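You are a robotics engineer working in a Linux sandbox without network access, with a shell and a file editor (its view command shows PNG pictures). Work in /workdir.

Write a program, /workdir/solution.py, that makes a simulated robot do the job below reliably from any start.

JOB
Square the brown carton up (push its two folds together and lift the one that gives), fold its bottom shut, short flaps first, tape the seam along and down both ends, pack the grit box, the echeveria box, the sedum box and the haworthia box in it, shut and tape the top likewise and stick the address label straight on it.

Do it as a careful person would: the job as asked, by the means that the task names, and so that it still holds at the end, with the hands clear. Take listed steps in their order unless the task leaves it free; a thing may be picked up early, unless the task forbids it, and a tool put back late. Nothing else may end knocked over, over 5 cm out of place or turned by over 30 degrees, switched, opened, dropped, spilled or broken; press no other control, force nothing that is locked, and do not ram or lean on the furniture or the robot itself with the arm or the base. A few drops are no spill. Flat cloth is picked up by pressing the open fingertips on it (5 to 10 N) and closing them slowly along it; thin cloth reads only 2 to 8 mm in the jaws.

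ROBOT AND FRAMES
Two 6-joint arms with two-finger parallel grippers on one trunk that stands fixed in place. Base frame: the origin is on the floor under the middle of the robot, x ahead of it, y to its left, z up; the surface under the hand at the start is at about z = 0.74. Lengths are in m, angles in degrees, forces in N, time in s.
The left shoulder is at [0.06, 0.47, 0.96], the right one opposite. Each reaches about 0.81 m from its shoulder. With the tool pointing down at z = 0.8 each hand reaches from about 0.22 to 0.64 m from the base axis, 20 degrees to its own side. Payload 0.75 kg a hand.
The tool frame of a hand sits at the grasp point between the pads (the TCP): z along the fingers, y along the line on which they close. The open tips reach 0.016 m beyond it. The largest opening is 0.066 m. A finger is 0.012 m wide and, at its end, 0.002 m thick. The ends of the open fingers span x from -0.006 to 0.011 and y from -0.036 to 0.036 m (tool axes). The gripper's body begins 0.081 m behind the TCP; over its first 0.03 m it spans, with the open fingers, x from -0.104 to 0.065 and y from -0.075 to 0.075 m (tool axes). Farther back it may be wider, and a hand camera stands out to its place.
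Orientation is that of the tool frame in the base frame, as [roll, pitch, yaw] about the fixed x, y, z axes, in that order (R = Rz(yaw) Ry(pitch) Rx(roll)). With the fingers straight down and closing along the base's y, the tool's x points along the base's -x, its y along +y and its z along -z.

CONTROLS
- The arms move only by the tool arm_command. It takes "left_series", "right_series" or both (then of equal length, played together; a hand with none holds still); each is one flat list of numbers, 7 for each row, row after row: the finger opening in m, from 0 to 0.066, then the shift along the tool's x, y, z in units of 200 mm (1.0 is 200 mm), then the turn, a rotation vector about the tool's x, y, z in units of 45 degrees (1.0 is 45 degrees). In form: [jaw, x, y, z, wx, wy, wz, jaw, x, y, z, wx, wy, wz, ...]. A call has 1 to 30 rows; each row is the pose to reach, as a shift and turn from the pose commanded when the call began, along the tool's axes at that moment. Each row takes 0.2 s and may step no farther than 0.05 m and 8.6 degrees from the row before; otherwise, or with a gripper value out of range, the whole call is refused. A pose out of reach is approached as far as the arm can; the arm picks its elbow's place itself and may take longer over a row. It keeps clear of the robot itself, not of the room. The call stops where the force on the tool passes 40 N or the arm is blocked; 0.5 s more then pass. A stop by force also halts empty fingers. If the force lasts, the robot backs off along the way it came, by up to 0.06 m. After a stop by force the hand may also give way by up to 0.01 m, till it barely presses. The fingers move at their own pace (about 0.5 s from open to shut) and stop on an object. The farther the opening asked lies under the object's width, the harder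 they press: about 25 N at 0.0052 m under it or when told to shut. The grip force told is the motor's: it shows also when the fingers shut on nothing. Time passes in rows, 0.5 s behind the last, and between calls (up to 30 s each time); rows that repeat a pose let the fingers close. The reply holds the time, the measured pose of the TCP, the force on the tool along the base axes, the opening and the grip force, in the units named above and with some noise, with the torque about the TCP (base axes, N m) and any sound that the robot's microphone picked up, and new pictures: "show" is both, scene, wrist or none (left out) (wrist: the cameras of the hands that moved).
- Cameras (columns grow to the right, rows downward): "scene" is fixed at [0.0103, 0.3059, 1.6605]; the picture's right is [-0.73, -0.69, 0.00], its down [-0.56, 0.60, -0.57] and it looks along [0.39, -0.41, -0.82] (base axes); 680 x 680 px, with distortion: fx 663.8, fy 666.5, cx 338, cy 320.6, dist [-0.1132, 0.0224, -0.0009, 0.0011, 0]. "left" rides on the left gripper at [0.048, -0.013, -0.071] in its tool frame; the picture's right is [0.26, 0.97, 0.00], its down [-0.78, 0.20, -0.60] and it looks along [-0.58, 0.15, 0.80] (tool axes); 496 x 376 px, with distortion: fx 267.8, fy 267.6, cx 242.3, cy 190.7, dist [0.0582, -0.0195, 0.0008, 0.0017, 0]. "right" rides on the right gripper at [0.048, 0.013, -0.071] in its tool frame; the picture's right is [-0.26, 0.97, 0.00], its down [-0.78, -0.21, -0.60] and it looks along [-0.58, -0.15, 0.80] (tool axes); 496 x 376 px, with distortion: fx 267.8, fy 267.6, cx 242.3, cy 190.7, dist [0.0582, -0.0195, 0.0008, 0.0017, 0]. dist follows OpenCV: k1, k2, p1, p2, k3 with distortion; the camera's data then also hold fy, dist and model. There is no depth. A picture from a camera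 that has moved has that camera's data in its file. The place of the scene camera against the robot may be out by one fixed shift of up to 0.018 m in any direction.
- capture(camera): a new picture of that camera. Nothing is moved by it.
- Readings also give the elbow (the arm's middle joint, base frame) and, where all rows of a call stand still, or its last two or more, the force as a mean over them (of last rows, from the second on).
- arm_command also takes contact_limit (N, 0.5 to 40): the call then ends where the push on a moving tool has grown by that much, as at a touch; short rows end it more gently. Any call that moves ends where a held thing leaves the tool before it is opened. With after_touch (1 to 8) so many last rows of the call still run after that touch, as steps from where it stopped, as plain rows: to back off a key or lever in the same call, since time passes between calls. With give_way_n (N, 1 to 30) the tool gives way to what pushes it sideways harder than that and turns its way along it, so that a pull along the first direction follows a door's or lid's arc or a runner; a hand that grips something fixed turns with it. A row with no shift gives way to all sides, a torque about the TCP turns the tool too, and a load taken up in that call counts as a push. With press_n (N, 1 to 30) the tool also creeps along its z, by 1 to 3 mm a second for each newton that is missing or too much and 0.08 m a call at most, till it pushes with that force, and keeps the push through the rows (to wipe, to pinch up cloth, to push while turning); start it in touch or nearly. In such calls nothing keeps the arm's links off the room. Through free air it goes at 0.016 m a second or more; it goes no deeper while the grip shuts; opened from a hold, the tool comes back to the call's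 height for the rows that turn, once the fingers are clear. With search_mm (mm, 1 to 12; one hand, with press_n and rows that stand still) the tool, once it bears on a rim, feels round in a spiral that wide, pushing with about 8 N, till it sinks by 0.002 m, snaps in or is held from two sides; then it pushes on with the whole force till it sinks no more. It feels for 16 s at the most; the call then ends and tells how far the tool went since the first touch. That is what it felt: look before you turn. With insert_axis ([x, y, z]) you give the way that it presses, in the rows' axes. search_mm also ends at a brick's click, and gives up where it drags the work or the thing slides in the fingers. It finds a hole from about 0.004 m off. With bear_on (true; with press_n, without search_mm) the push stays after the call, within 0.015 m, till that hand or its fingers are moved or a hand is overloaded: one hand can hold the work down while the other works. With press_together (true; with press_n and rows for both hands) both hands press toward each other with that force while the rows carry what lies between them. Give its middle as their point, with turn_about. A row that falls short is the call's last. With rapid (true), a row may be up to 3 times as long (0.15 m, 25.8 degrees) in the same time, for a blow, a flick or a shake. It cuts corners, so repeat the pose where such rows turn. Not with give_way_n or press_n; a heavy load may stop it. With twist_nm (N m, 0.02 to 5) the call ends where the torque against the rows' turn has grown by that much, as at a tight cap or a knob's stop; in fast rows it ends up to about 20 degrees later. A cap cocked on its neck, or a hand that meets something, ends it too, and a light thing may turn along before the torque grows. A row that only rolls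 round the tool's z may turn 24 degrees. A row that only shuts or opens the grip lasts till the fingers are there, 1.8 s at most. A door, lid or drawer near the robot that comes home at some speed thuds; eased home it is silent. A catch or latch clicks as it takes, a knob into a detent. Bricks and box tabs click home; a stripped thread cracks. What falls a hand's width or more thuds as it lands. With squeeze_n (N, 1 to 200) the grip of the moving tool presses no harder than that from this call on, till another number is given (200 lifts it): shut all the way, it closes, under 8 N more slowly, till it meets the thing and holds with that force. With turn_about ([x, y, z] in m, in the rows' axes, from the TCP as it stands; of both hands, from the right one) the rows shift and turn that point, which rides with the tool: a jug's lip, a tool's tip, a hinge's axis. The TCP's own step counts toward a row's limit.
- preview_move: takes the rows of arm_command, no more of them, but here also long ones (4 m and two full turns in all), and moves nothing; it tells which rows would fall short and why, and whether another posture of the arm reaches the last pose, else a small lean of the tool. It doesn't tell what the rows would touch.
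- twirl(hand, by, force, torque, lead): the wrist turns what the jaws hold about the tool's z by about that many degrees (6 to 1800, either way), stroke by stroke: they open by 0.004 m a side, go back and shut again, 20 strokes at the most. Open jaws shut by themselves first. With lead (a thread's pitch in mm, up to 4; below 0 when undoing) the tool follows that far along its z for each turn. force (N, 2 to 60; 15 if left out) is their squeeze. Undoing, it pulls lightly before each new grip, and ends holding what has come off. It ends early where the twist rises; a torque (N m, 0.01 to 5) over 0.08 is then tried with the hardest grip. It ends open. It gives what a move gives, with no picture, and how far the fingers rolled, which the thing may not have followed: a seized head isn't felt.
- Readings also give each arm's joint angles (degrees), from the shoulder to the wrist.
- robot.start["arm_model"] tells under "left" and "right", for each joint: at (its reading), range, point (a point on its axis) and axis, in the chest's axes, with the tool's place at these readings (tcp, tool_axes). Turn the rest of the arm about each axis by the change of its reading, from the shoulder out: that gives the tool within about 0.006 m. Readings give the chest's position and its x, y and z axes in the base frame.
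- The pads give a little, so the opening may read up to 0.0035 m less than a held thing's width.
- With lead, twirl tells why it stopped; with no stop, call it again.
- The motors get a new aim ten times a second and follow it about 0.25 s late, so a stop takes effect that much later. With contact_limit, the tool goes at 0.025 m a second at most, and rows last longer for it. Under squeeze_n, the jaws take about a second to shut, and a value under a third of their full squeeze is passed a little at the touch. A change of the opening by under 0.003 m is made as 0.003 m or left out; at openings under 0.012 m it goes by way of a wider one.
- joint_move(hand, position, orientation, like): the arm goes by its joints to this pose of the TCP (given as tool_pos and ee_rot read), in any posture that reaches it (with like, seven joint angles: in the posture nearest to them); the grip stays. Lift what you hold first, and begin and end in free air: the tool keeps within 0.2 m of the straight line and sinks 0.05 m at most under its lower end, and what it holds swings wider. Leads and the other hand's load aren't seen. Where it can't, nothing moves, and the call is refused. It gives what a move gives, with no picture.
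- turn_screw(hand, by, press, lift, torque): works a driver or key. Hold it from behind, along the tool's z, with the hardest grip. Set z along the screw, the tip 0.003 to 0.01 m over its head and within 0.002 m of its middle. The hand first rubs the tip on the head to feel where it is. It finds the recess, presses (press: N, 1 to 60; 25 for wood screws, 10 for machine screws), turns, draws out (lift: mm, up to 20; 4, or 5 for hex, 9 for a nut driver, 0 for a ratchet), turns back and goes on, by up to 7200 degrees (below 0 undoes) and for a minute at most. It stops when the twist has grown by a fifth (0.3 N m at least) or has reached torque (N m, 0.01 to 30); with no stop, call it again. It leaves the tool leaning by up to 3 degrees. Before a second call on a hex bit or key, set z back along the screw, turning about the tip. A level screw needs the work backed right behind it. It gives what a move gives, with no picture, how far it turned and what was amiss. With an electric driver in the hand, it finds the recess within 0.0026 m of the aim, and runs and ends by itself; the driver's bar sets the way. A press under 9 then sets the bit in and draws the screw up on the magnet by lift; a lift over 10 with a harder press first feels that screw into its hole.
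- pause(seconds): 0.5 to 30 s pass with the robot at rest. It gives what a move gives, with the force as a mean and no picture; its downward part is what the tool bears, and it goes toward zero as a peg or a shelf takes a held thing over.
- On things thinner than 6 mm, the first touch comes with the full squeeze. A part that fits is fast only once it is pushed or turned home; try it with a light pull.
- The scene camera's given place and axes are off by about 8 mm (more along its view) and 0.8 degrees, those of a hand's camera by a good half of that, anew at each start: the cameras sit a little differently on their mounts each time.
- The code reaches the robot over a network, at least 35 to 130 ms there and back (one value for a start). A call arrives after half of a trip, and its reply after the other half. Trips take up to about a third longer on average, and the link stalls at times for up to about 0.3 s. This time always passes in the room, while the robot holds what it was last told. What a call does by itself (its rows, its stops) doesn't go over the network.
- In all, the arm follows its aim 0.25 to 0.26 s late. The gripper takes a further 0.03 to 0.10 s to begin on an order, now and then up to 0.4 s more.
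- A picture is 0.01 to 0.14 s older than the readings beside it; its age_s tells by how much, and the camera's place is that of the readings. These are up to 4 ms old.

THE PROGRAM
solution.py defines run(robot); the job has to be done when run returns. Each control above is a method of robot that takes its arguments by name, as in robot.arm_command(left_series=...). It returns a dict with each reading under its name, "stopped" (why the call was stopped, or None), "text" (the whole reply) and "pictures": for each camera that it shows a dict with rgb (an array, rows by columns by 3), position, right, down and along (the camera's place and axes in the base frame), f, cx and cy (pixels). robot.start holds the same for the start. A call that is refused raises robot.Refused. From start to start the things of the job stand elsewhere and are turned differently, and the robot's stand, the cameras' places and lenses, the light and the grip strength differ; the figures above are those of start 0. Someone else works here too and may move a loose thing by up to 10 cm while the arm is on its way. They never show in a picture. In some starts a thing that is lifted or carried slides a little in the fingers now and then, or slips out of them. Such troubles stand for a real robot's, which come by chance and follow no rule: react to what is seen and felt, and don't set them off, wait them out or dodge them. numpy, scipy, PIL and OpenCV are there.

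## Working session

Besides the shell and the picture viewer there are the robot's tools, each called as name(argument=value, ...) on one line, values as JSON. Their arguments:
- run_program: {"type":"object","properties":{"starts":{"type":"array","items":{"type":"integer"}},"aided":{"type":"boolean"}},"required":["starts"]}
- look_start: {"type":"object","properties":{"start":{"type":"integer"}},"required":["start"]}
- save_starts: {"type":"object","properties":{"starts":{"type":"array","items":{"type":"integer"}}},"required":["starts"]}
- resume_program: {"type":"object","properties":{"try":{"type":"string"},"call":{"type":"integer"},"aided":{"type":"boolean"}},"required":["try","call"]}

Start 0 reads:
time: 0.0
left_tool_pos: [0.3587, 0.2142, 1.0514]
left_ee_rot: [179.3, -1.0, 179.8]
left_force: [-1.3, 0.9, -0.1]
left_moment: [0.03, 0.02, 0.02]
left_grip_width: 0.0659
left_grasp_force: 0.1
left_joint angles: [40.5, 7.4, 0.0, 82.4, 0.1, 91.5, 40.2]
left_elbow: [0.1341, 0.407, 1.2498]
right_tool_pos: [0.3217, -0.1459, 1.018]
right_ee_rot: [-179.1, -0.6, -179.8]
right_force: [-0.1, -0.5, 0.3]
right_moment: [0.02, 0.0, 0.01]
right_grip_width: 0.0659
right_grasp_force: 0.0
right_joint angles: [51.1, 12.1, 0.0, 82.3, 0.0, 86.7, 50.9]
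right_elbow: [0.136, -0.3759, 1.241]
chest position: [0.0002, -0.0, 0.9601]
chest axes: [[1.0, -0.0004, 0.0], [0.0004, 1.0, 0.0], [0.0, 0.0, 1.0]]
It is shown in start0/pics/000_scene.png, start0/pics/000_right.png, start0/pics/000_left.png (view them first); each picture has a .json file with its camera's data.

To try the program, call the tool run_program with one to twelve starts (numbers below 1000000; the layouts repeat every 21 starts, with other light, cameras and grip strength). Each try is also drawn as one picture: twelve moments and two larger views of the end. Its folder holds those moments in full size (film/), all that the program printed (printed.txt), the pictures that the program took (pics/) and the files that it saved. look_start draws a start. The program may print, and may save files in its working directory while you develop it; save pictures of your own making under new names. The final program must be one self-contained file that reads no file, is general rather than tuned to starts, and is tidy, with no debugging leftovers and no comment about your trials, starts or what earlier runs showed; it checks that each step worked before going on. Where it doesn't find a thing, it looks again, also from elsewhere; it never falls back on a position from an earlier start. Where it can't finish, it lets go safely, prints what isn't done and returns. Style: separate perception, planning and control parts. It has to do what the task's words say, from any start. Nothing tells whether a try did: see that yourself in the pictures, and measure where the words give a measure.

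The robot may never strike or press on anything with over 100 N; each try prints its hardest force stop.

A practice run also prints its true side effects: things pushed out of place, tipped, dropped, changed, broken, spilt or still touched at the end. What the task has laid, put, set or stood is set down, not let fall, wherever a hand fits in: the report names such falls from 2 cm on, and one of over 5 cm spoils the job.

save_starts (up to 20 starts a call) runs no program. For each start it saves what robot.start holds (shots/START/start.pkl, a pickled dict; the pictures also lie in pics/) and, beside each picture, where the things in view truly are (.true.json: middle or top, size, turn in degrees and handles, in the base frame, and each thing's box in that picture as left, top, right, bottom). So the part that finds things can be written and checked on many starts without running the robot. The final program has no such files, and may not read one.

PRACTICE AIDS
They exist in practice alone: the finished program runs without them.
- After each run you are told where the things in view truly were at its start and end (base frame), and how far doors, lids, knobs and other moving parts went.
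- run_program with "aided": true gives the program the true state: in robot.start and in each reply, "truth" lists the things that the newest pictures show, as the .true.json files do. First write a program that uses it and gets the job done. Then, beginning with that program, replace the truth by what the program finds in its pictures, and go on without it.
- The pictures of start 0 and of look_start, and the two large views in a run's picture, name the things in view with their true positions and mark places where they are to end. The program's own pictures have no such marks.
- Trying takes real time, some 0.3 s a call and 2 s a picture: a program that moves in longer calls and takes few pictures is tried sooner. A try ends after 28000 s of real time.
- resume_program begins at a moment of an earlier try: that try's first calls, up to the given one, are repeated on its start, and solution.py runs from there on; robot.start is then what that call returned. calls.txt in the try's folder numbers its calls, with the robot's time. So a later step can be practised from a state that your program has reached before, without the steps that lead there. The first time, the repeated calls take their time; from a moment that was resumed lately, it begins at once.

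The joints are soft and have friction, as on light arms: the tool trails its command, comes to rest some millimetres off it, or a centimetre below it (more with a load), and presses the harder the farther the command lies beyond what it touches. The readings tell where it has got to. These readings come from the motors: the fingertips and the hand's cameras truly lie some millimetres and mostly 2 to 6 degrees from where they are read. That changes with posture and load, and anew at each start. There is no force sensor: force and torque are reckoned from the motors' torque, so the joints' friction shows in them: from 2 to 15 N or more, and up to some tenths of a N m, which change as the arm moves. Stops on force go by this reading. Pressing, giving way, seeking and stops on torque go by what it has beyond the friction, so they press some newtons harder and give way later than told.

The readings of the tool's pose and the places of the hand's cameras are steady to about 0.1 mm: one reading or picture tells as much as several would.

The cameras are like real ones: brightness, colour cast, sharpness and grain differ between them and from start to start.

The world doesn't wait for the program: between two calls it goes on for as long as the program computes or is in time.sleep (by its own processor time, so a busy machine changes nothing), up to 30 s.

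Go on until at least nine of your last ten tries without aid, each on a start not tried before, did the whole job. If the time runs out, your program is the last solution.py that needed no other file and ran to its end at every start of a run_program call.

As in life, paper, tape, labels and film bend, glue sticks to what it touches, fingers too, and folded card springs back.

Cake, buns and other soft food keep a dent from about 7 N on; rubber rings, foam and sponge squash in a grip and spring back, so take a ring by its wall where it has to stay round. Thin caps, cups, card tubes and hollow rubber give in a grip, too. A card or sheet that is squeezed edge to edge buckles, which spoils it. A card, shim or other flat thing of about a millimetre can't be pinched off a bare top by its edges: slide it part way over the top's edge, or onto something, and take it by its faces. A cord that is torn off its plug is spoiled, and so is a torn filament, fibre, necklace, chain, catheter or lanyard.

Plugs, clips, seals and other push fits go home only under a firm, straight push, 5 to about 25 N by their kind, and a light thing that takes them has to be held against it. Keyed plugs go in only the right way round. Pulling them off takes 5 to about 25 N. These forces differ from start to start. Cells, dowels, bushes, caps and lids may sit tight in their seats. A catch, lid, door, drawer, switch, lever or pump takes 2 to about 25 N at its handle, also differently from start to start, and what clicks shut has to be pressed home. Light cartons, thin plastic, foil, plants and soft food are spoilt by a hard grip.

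```bash
cd /workdir; ls -laR . | head -50; nproc; free -g; python3 -c "import numpy, scipy, cv2, PIL; print(numpy.__version__, scipy.__version__, cv2.__version__, PIL.__version__)"; python3 --version
```

```text
.:
total 16
drwxr-xr-x  4 agent agent 4096 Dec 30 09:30 .
drwxr-xr-x 22 root  root  4096 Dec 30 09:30 ..
drwxr-xr-x  2 agent agent 4096 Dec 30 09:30 pics
drwxr-xr-x  3 agent agent 4096 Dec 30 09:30 start0

./pics:
total 8
drwxr-xr-x 2 agent agent 4096 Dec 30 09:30 .
drwxr-xr-x 4 agent agent 4096 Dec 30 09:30 ..

./start0:
total 12
drwxr-xr-x 3 agent agent 4096 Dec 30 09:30 .
drwxr-xr-x 4 agent agent 4096 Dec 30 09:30 ..
drwxr-xr-x 2 agent agent 4096 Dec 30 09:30 pics

./start0/pics:
total 1076
drwxr-xr-x 2 agent agent   4096 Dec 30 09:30 .
drwxr-xr-x 3 agent agent   4096 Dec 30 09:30 ..
-rw-r--r-- 1 agent agent    274 Jan  1  1970 000_left.json
-rw-r--r-- 1 agent agent 255613 Jan  1  1970 000_left.png
-rw-r--r-- 1 agent agent    277 Jan  1  1970 000_right.json
-rw-r--r-- 1 agent agent 246532 Jan  1  1970 000_right.png
-rw-r--r-- 1 agent agent    278 Jan  1  1970 000_scene.json
-rw-r--r-- 1 agent agent 570865 Jan  1  1970 000_scene.png
2
               total        used        free      shared  buff/cache   available
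Mem:               3           0           3           0           0           3
Swap:              0           0           0
2.3.5 1.16.1 4.12.0 12.3.0
Python 3.13.15
```

View /workdir/start0/pics/000_scene.png

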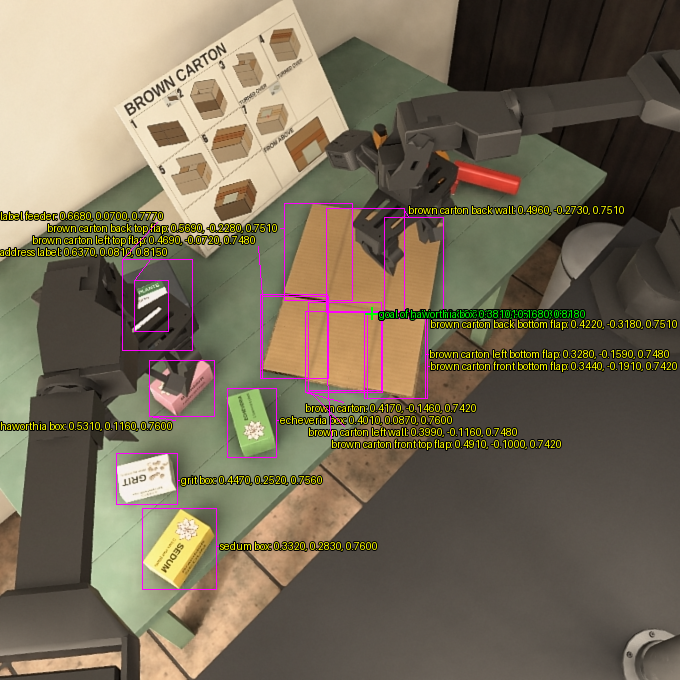

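View /workdir/start0/pics/000_right.png

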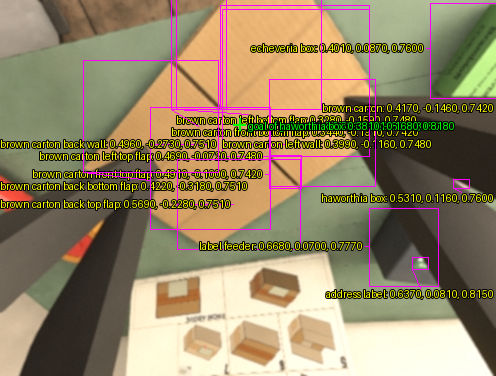

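View /workdir/start0/pics/000_left.png

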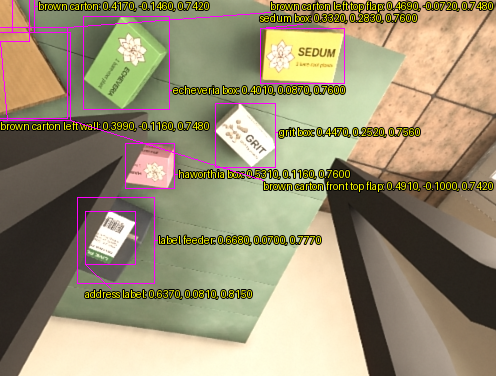

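save_starts(starts=[0,1,2,3,4,5,6,7,8,9,10,11,12,13,14,15,16,17,18,19])

```text
shots/0: start.pkl, pics/000_scene.true.json, pics/000_right.true.json, pics/000_left.true.json
shots/1: start.pkl, pics/000_scene.true.json, pics/000_right.true.json, pics/000_left.true.json
shots/2: start.pkl, pics/000_scene.true.json, pics/000_right.true.json, pics/000_left.true.json
shots/3: start.pkl, pics/000_scene.true.json, pics/000_right.true.json, pics/000_left.true.json
shots/4: start.pkl, pics/000_scene.true.json, pics/000_right.true.json, pics/000_left.true.json
shots/5: start.pkl, pics/000_scene.true.json, pics/000_right.true.json, pics/000_left.true.json
shots/6: start.pkl, pics/000_scene.true.json, pics/000_right.true.json, pics/000_left.true.json
shots/7: start.pkl, pics/000_scene.true.json, pics/000_right.true.json, pics/000_left.true.json
shots/8: start.pkl, pics/000_scene.true.json, pics/000_right.true.json, pics/000_left.true.json
shots/9: start.pkl, pics/000_scene.true.json, pics/000_right.true.json, pics/000_left.true.json
shots/10: start.pkl, pics/000_scene.true.json, pics/000_right.true.json, pics/000_left.true.json
shots/11: start.pkl, pics/000_scene.true.json, pics/000_right.true.json, pics/000_left.true.json
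shots/12: start.pkl, pics/000_scene.true.json, pics/000_right.true.json, pics/000_left.true.json
shots/13: start.pkl, pics/000_scene.true.json, pics/000_right.true.json, pics/000_left.true.json
shots/14: start.pkl, pics/000_scene.true.json, pics/000_right.true.json, pics/000_left.true.json
shots/15: start.pkl, pics/000_scene.true.json, pics/000_right.true.json, pics/000_left.true.json
shots/16: start.pkl, pics/000_scene.true.json, pics/000_right.true.json, pics/000_left.true.json
shots/17: start.pkl, pics/000_scene.true.json, pics/000_right.true.json, pics/000_left.true.json
shots/18: start.pkl, pics/000_scene.true.json, pics/000_right.true.json, pics/000_left.true.json
shots/19: start.pkl, pics/000_scene.true.json, pics/000_right.true.json, pics/000_left.true.json
```

```bash
cd /workdir; cat start0/pics/*.json; ls -R shots | head -40
```

```text
{"position": [0.311, 0.2007, 1.1236], "right": [-0.2515, 0.9677, 0.0164], "down": [0.7867, 0.1945, 0.586], "along": [0.5638, 0.1603, -0.8102], "f": 267.8, "cx": 242.3, "cy": 190.7, "fy": 267.6, "dist": [0.0582, -0.0195, 0.0008, 0.0017, 0], "model": "radial", "age_s": 0.047}{"position": [0.2737, -0.133, 1.0897], "right": [0.2529, 0.9673, -0.0182], "down": [0.783, -0.1935, 0.5912], "along": [0.5683, -0.1638, -0.8063], "f": 267.8, "cx": 242.3, "cy": 190.7, "fy": 267.6, "dist": [0.0582, -0.0195, 0.0008, 0.0017, 0], "model": "radial", "age_s": 0.021}{"position": [0.0103, 0.3059, 1.6605], "right": [-0.7281, -0.6855, 0.0], "down": [-0.5634, 0.5985, -0.5696], "along": [0.3904, -0.4147, -0.8219], "f": 663.8, "cx": 338.0, "cy": 320.6, "fy": 666.5, "dist": [-0.1132, 0.0224, -0.0009, 0.0011, 0], "model": "radial", "age_s": 0.046}shots:
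0
1
10
11
12
13
14
15
16
17
18
19
2
3
4
5
6
7
8
9

shots/0:
pics
start.pkl

shots/0/pics:
000_left.json
000_left.png
000_left.true.json
000_right.json
000_right.png
000_right.true.json
000_scene.json
000_scene.png
000_scene.true.json

shots/1:
pics
start.pkl
```

```bash
cd /workdir; cat shots/0/pics/000_scene.true.json; echo; python3 -c "
import pickle
d=pickle.load(open('shots/0/start.pkl','rb'))
for k,v in d.items():
    if k=='pictures':
        for c,p in v.items(): print(c,{a:(b if a!='rgb' else b.shape) for a,b in p.items()})
    else: print(k,':',v)
"
```

```text
{"time_s": 0.0, "things": [{"name": "brown carton", "centre": [0.417, -0.146, 0.742], "size": [0.22, 0.096, 0.004], "yaw": -58.0, "tilt": 0, "foot_top_z": [0.74, 0.743], "box": [305, 311, 382, 392]}, {"name": "grit box", "centre": [0.447, 0.252, 0.756], "size": [0.075, 0.045, 0.032], "yaw": 59.0, "tilt": 0, "foot_top_z": [0.74, 0.772], "box": [116, 453, 177, 504]}, {"name": "brown carton inside", "top": [0.381, -0.168, 0.818], "size": [0.208, 0.138], "yaw": -58.0}, {"name": "echeveria box", "centre": [0.401, 0.087, 0.76], "size": [0.085, 0.05, 0.04], "yaw": -27.0, "tilt": 0, "foot_top_z": [0.74, 0.78], "box": [227, 388, 276, 457]}, {"name": "sedum box", "centre": [0.332, 0.283, 0.76], "size": [0.085, 0.05, 0.04], "yaw": 104.0, "tilt": 0, "foot_top_z": [0.74, 0.78], "box": [142, 508, 216, 589]}, {"name": "haworthia box", "centre": [0.531, 0.116, 0.76], "size": [0.085, 0.05, 0.04], "yaw": -84.0, "tilt": 0, "foot_top_z": [0.74, 0.78], "box": [149, 360, 214, 416]}, {"name": "address label", "centre": [0.637, 0.081, 0.815], "size": [0.07, 0.1, 0.0], "yaw": -108.0, "tilt": 0, "foot_top_z": [0.814, 0.816], "box": [134, 280, 168, 331]}, {"name": "brown carton left bottom flap", "centre": [0.328, -0.159, 0.748],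 "handles": [[0.316, -0.195, 0.749]], "moves": "turns", "axis": [0.52, -0.85, 0.03], "pivot": [0.361, -0.139, 0.748], "now": 0.0, "shut_open": [90.0, 0.0], "box": [364, 311, 425, 398]}, {"name": "brown carton front bottom flap", "centre": [0.344, -0.191, 0.742], "handles": [[0.299, -0.176, 0.742]], "moves": "turns", "axis": [-0.52, 0.85, 0.0], "pivot": [0.376, -0.171, 0.742], "now": 0.0, "shut_open": [90.0, 0.0], "box": [367, 311, 427, 398]}, {"name": "brown carton left wall", "centre": [0.399, -0.116, 0.748], "moves": "turns", "axis": [-0.85, -0.52, 0.0], "pivot": [0.438, -0.18, 0.749], "now": 2.0, "shut_open": [90.0, 0.0], "box": [308, 302, 381, 390]}, {"name": "brown carton left top flap", "centre": [0.469, -0.072, 0.748], "handles": [[0.494, -0.057, 0.748]], "moves": "turns", "axis": [-0.52, 0.85, -0.03], "pivot": [0.436, -0.092, 0.748], "now": 0.0, "shut_open": [90.0, 0.0], "box": [262, 296, 328, 378]}, {"name": "brown carton front top flap", "centre": [0.491, -0.1, 0.742], "handles": [[0.516, -0.085, 0.742]], "moves": "turns", "axis": [0.52, -0.85, 0.0], "pivot": [0.458, -0.12, 0.742], "now": 0.0, "shut_open": [90.0, 0.0], "box": [260, 294, 327, 378]}, {"name": "brown carton back bottom flap", "centre": [0.422, -0.318, 0.751], "handles": [[0.415, -0.364, 0.751]], "moves": "turns", "axis": [0.52, -0.85, 0.0], "pivot": [0.455, -0.298, 0.751], "now": 0.0, "shut_open": [90.0, 0.0], "box": [384, 217, 443, 318]}, {"name": "brown carton back wall", "centre": [0.496, -0.273, 0.751], "moves": "turns", "axis": [-0.85, -0.52, 0.0], "pivot": [0.553, -0.367, 0.749], "now": 178.0, "shut_open": [90.0, 0.0], "box": [326, 208, 404, 312]}, {"name": "brown carton back top flap", "centre": [0.569, -0.228, 0.751], "handles": [[0.594, -0.212, 0.751]], "moves": "turns", "axis": [-0.52, 0.85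, 0.0], "pivot": [0.537, -0.248, 0.751], "now": 0.0, "shut_open": [90.0, 0.0], "box": [284, 203, 352, 300]}, {"name": "label feeder", "centre": [0.668, 0.07, 0.777], "size": [0.12, 0.118, 0.075], "yaw": -108.0, "tilt": 0, "foot_top_z": [0.74, 0.815], "box": [122, 259, 192, 350]}]}
stopped : None
text : time: 0.0
left_tool_pos: [0.3587, 0.2142, 1.0514]
left_ee_rot: [179.3, -1.0, 179.8]
left_force: [-1.3, 0.9, -0.1]
left_moment: [0.03, 0.02, 0.02]
left_grip_width: 0.0659
left_grasp_force: 0.1
left_joint angles: [40.5, 7.4, 0.0, 82.4, 0.1, 91.5, 40.2]
left_elbow: [0.1341, 0.407, 1.2498]
right_tool_pos: [0.3217, -0.1459, 1.018]
right_ee_rot: [-179.1, -0.6, -179.8]
right_force: [-0.1, -0.5, 0.3]
right_moment: [0.02, 0.0, 0.01]
right_grip_width: 0.0659
right_grasp_force: 0.0
right_joint angles: [51.1, 12.1, 0.0, 82.3, 0.0, 86.7, 50.9]
right_elbow: [0.136, -0.3759, 1.241]
chest position: [0.0002, -0.0, 0.9601]
chest axes: [[1.0, -0.0004, 0.0], [0.0004, 1.0, 0.0], [0.0, 0.0, 1.0]]
time : 0.0
left_tool_pos : [0.3587, 0.2142, 1.0514]
left_ee_rot : [179.3, -1.0, 179.8]
left_force : [-1.3, 0.9, -0.1]
left_moment : [0.03, 0.02, 0.02]
left_grip_width : 0.0659
left_grasp_force : 0.1
left_joint angles : [40.5, 7.4, 0.0, 82.4, 0.1, 91.5, 40.2]
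left_elbow : [0.1341, 0.407, 1.2498]
right_tool_pos : [0.3217, -0.1459, 1.018]
right_ee_rot : [-179.1, -0.6, -179.8]
right_force : [-0.1, -0.5, 0.3]
right_moment : [0.02, 0.0, 0.01]
right_grip_width : 0.0659
right_grasp_force : 0.0
right_joint angles : [51.1, 12.1, 0.0, 82.3, 0.0, 86.7, 50.9]
right_elbow : [0.136, -0.3759, 1.241]
chest position : [0.0002, -0.0, 0.9601]
chest axes : [[1.0, -0.0004, 0.0], [0.0004, 1.0, 0.0], [0.0, 0.0, 1.0]]
scene {'position': array([0.0103, 0.3059, 1.6605]), 'right': array([-0.7281, -0.6855,  0.    ]), 'down': array([-0.5634,  0.5985, -0.5696]), 'along': array([ 0.3904, -0.4147, -0.8219]), 'f': 663.8, 'cx': 338.0, 'cy': 320.6, 'fy': 666.5, 'dist': array([-0.1132,  0.0224, -0.0009,  0.0011,  0.    ]), 'model': 'radial', 'age_s': 0.046, 'rgb': (680, 680, 3)}
right {'position': array([ 0.2737, -0.133 ,  1.0897]), 'right': array([ 0.2529,  0.9673, -0.0182]), 'down': array([ 0.783 , -0.1935,  0.5912]), 'along': array([ 0.5683, -0.1638, -0.8063]), 'f': 267.8, 'cx': 242.3, 'cy': 190.7, 'fy': 267.6, 'dist': array([ 0.0582, -0.0195,  0.0008,  0.0017,  0.    ]), 'model': 'radial', 'age_s': 0.021, 'rgb': (376, 496, 3)}
left {'position': array([0.311 , 0.2007, 1.1236]), 'right': array([-0.2515,  0.9677,  0.0164]), 'down': array([0.7867, 0.1945, 0.586 ]), 'along': array([ 0.5638,  0.1603, -0.8102]), 'f': 267.8, 'cx': 242.3, 'cy': 190.7, 'fy': 267.6, 'dist': array([ 0.0582, -0.0195,  0.0008,  0.0017,  0.    ]), 'model': 'radial', 'age_s': 0.047, 'rgb': (376, 496, 3)}
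arm_model : {'left': {'at': [40.51, 7.37, 0.0, 82.41, 0.1, 91.48, 40.24], 'range': [[-175.0, 175.0], [-104.0, 70.0], [0.0, 0.0], [2.0, 178.0], [-175.0, 175.0], [-105.0, 126.0], [-175.0, 175.0]], 'point': [[0.06, 0.47, -0.0481], [0.06, 0.47, 0.0], [0.06, 0.47, 0.0], [0.1342, 0.4066, 0.2899], [0.2862, 0.2767, 0.2906], [0.3622, 0.2117, 0.291], [0.3604, 0.2131, 0.1863]], 'axis': [[0.0, 0.0, -1.0], [0.6496, 0.7603, 0.0], [0.0, 0.0, 0.0], [0.6496, 0.7603, 0.0], [-0.7603, 0.6496, -0.0037], [0.6496, 0.7603, -0.0017], [0.0179, -0.0131, 0.9998]], 'slides': [False, False, False, False, False, False, False], 'tcp': [0.3588, 0.2144, 0.0913], 'tool_axes': [[-0.9998, 0.0039, 0.0171], [0.0041, 0.9999, 0.013], [-0.0171, 0.0131, -0.9998]]}, 'right': {'at': [51.12, 12.12, 0.0, 82.25, -0.02, 86.75, 50.86], 'range': [[-175.0, 175.0], [-104.0, 70.0], [0.0, 0.0], [2.0, 178.0], [-175.0, 175.0], [-105.0, 126.0], [-175.0, 175.0]], 'point': [[0.06, -0.47, -0.048], [0.06, -0.47, 0.0], [0.06, -0.47, 0.0], [0.1361, -0.3756, 0.2808], [0.2613, -0.2204, 0.2656], [0.3238, -0.1428, 0.2579], [0.3226, -0.1444, 0.1532]], 'axis': [[0.0, 0.0, 1.0], [-0.7785, 0.6277, 0.0], [0.0, 0.0, 0.0], [-0.7785, 0.6277, 0.0], [0.6259, 0.7762, -0.0763], [-0.7785, 0.6277, -0.0004], [-0.012, -0.0155, -0.9998]], 'slides': [False, False, False, False, False, False, False], 'tcp': [0.3215, -0.1459, 0.0582], 'tool_axes': [[-0.9999, -0.0036, 0.0112], [-0.0038, 0.9999, -0.0155], [-0.0112, -0.0155, -0.9998]]}}
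```

```bash
cd /workdir; mkdir -p tmp; python3 -c "
import cv2, numpy as np
im=cv2.imread('shots/0/pics/000_scene.png')
c=im[0:270,100:370]
cv2.imwrite('tmp/a.png',cv2.resize(c,None,fx=4,fy=4,interpolation=cv2.INTER_CUBIC))
ims=[cv2.imread(f'shots/{i}/pics/000_scene.png') for i in range(12)]
cv2.imwrite('tmp/b.png',np.vstack([np.hstack(ims[0:3]),np.hstack(ims[3:6])]))
cv2.imwrite('tmp/c.png',np.vstack([np.hstack(ims[6:9]),np.hstack(ims[9:12])]))
"
```

```text
(no output)
```

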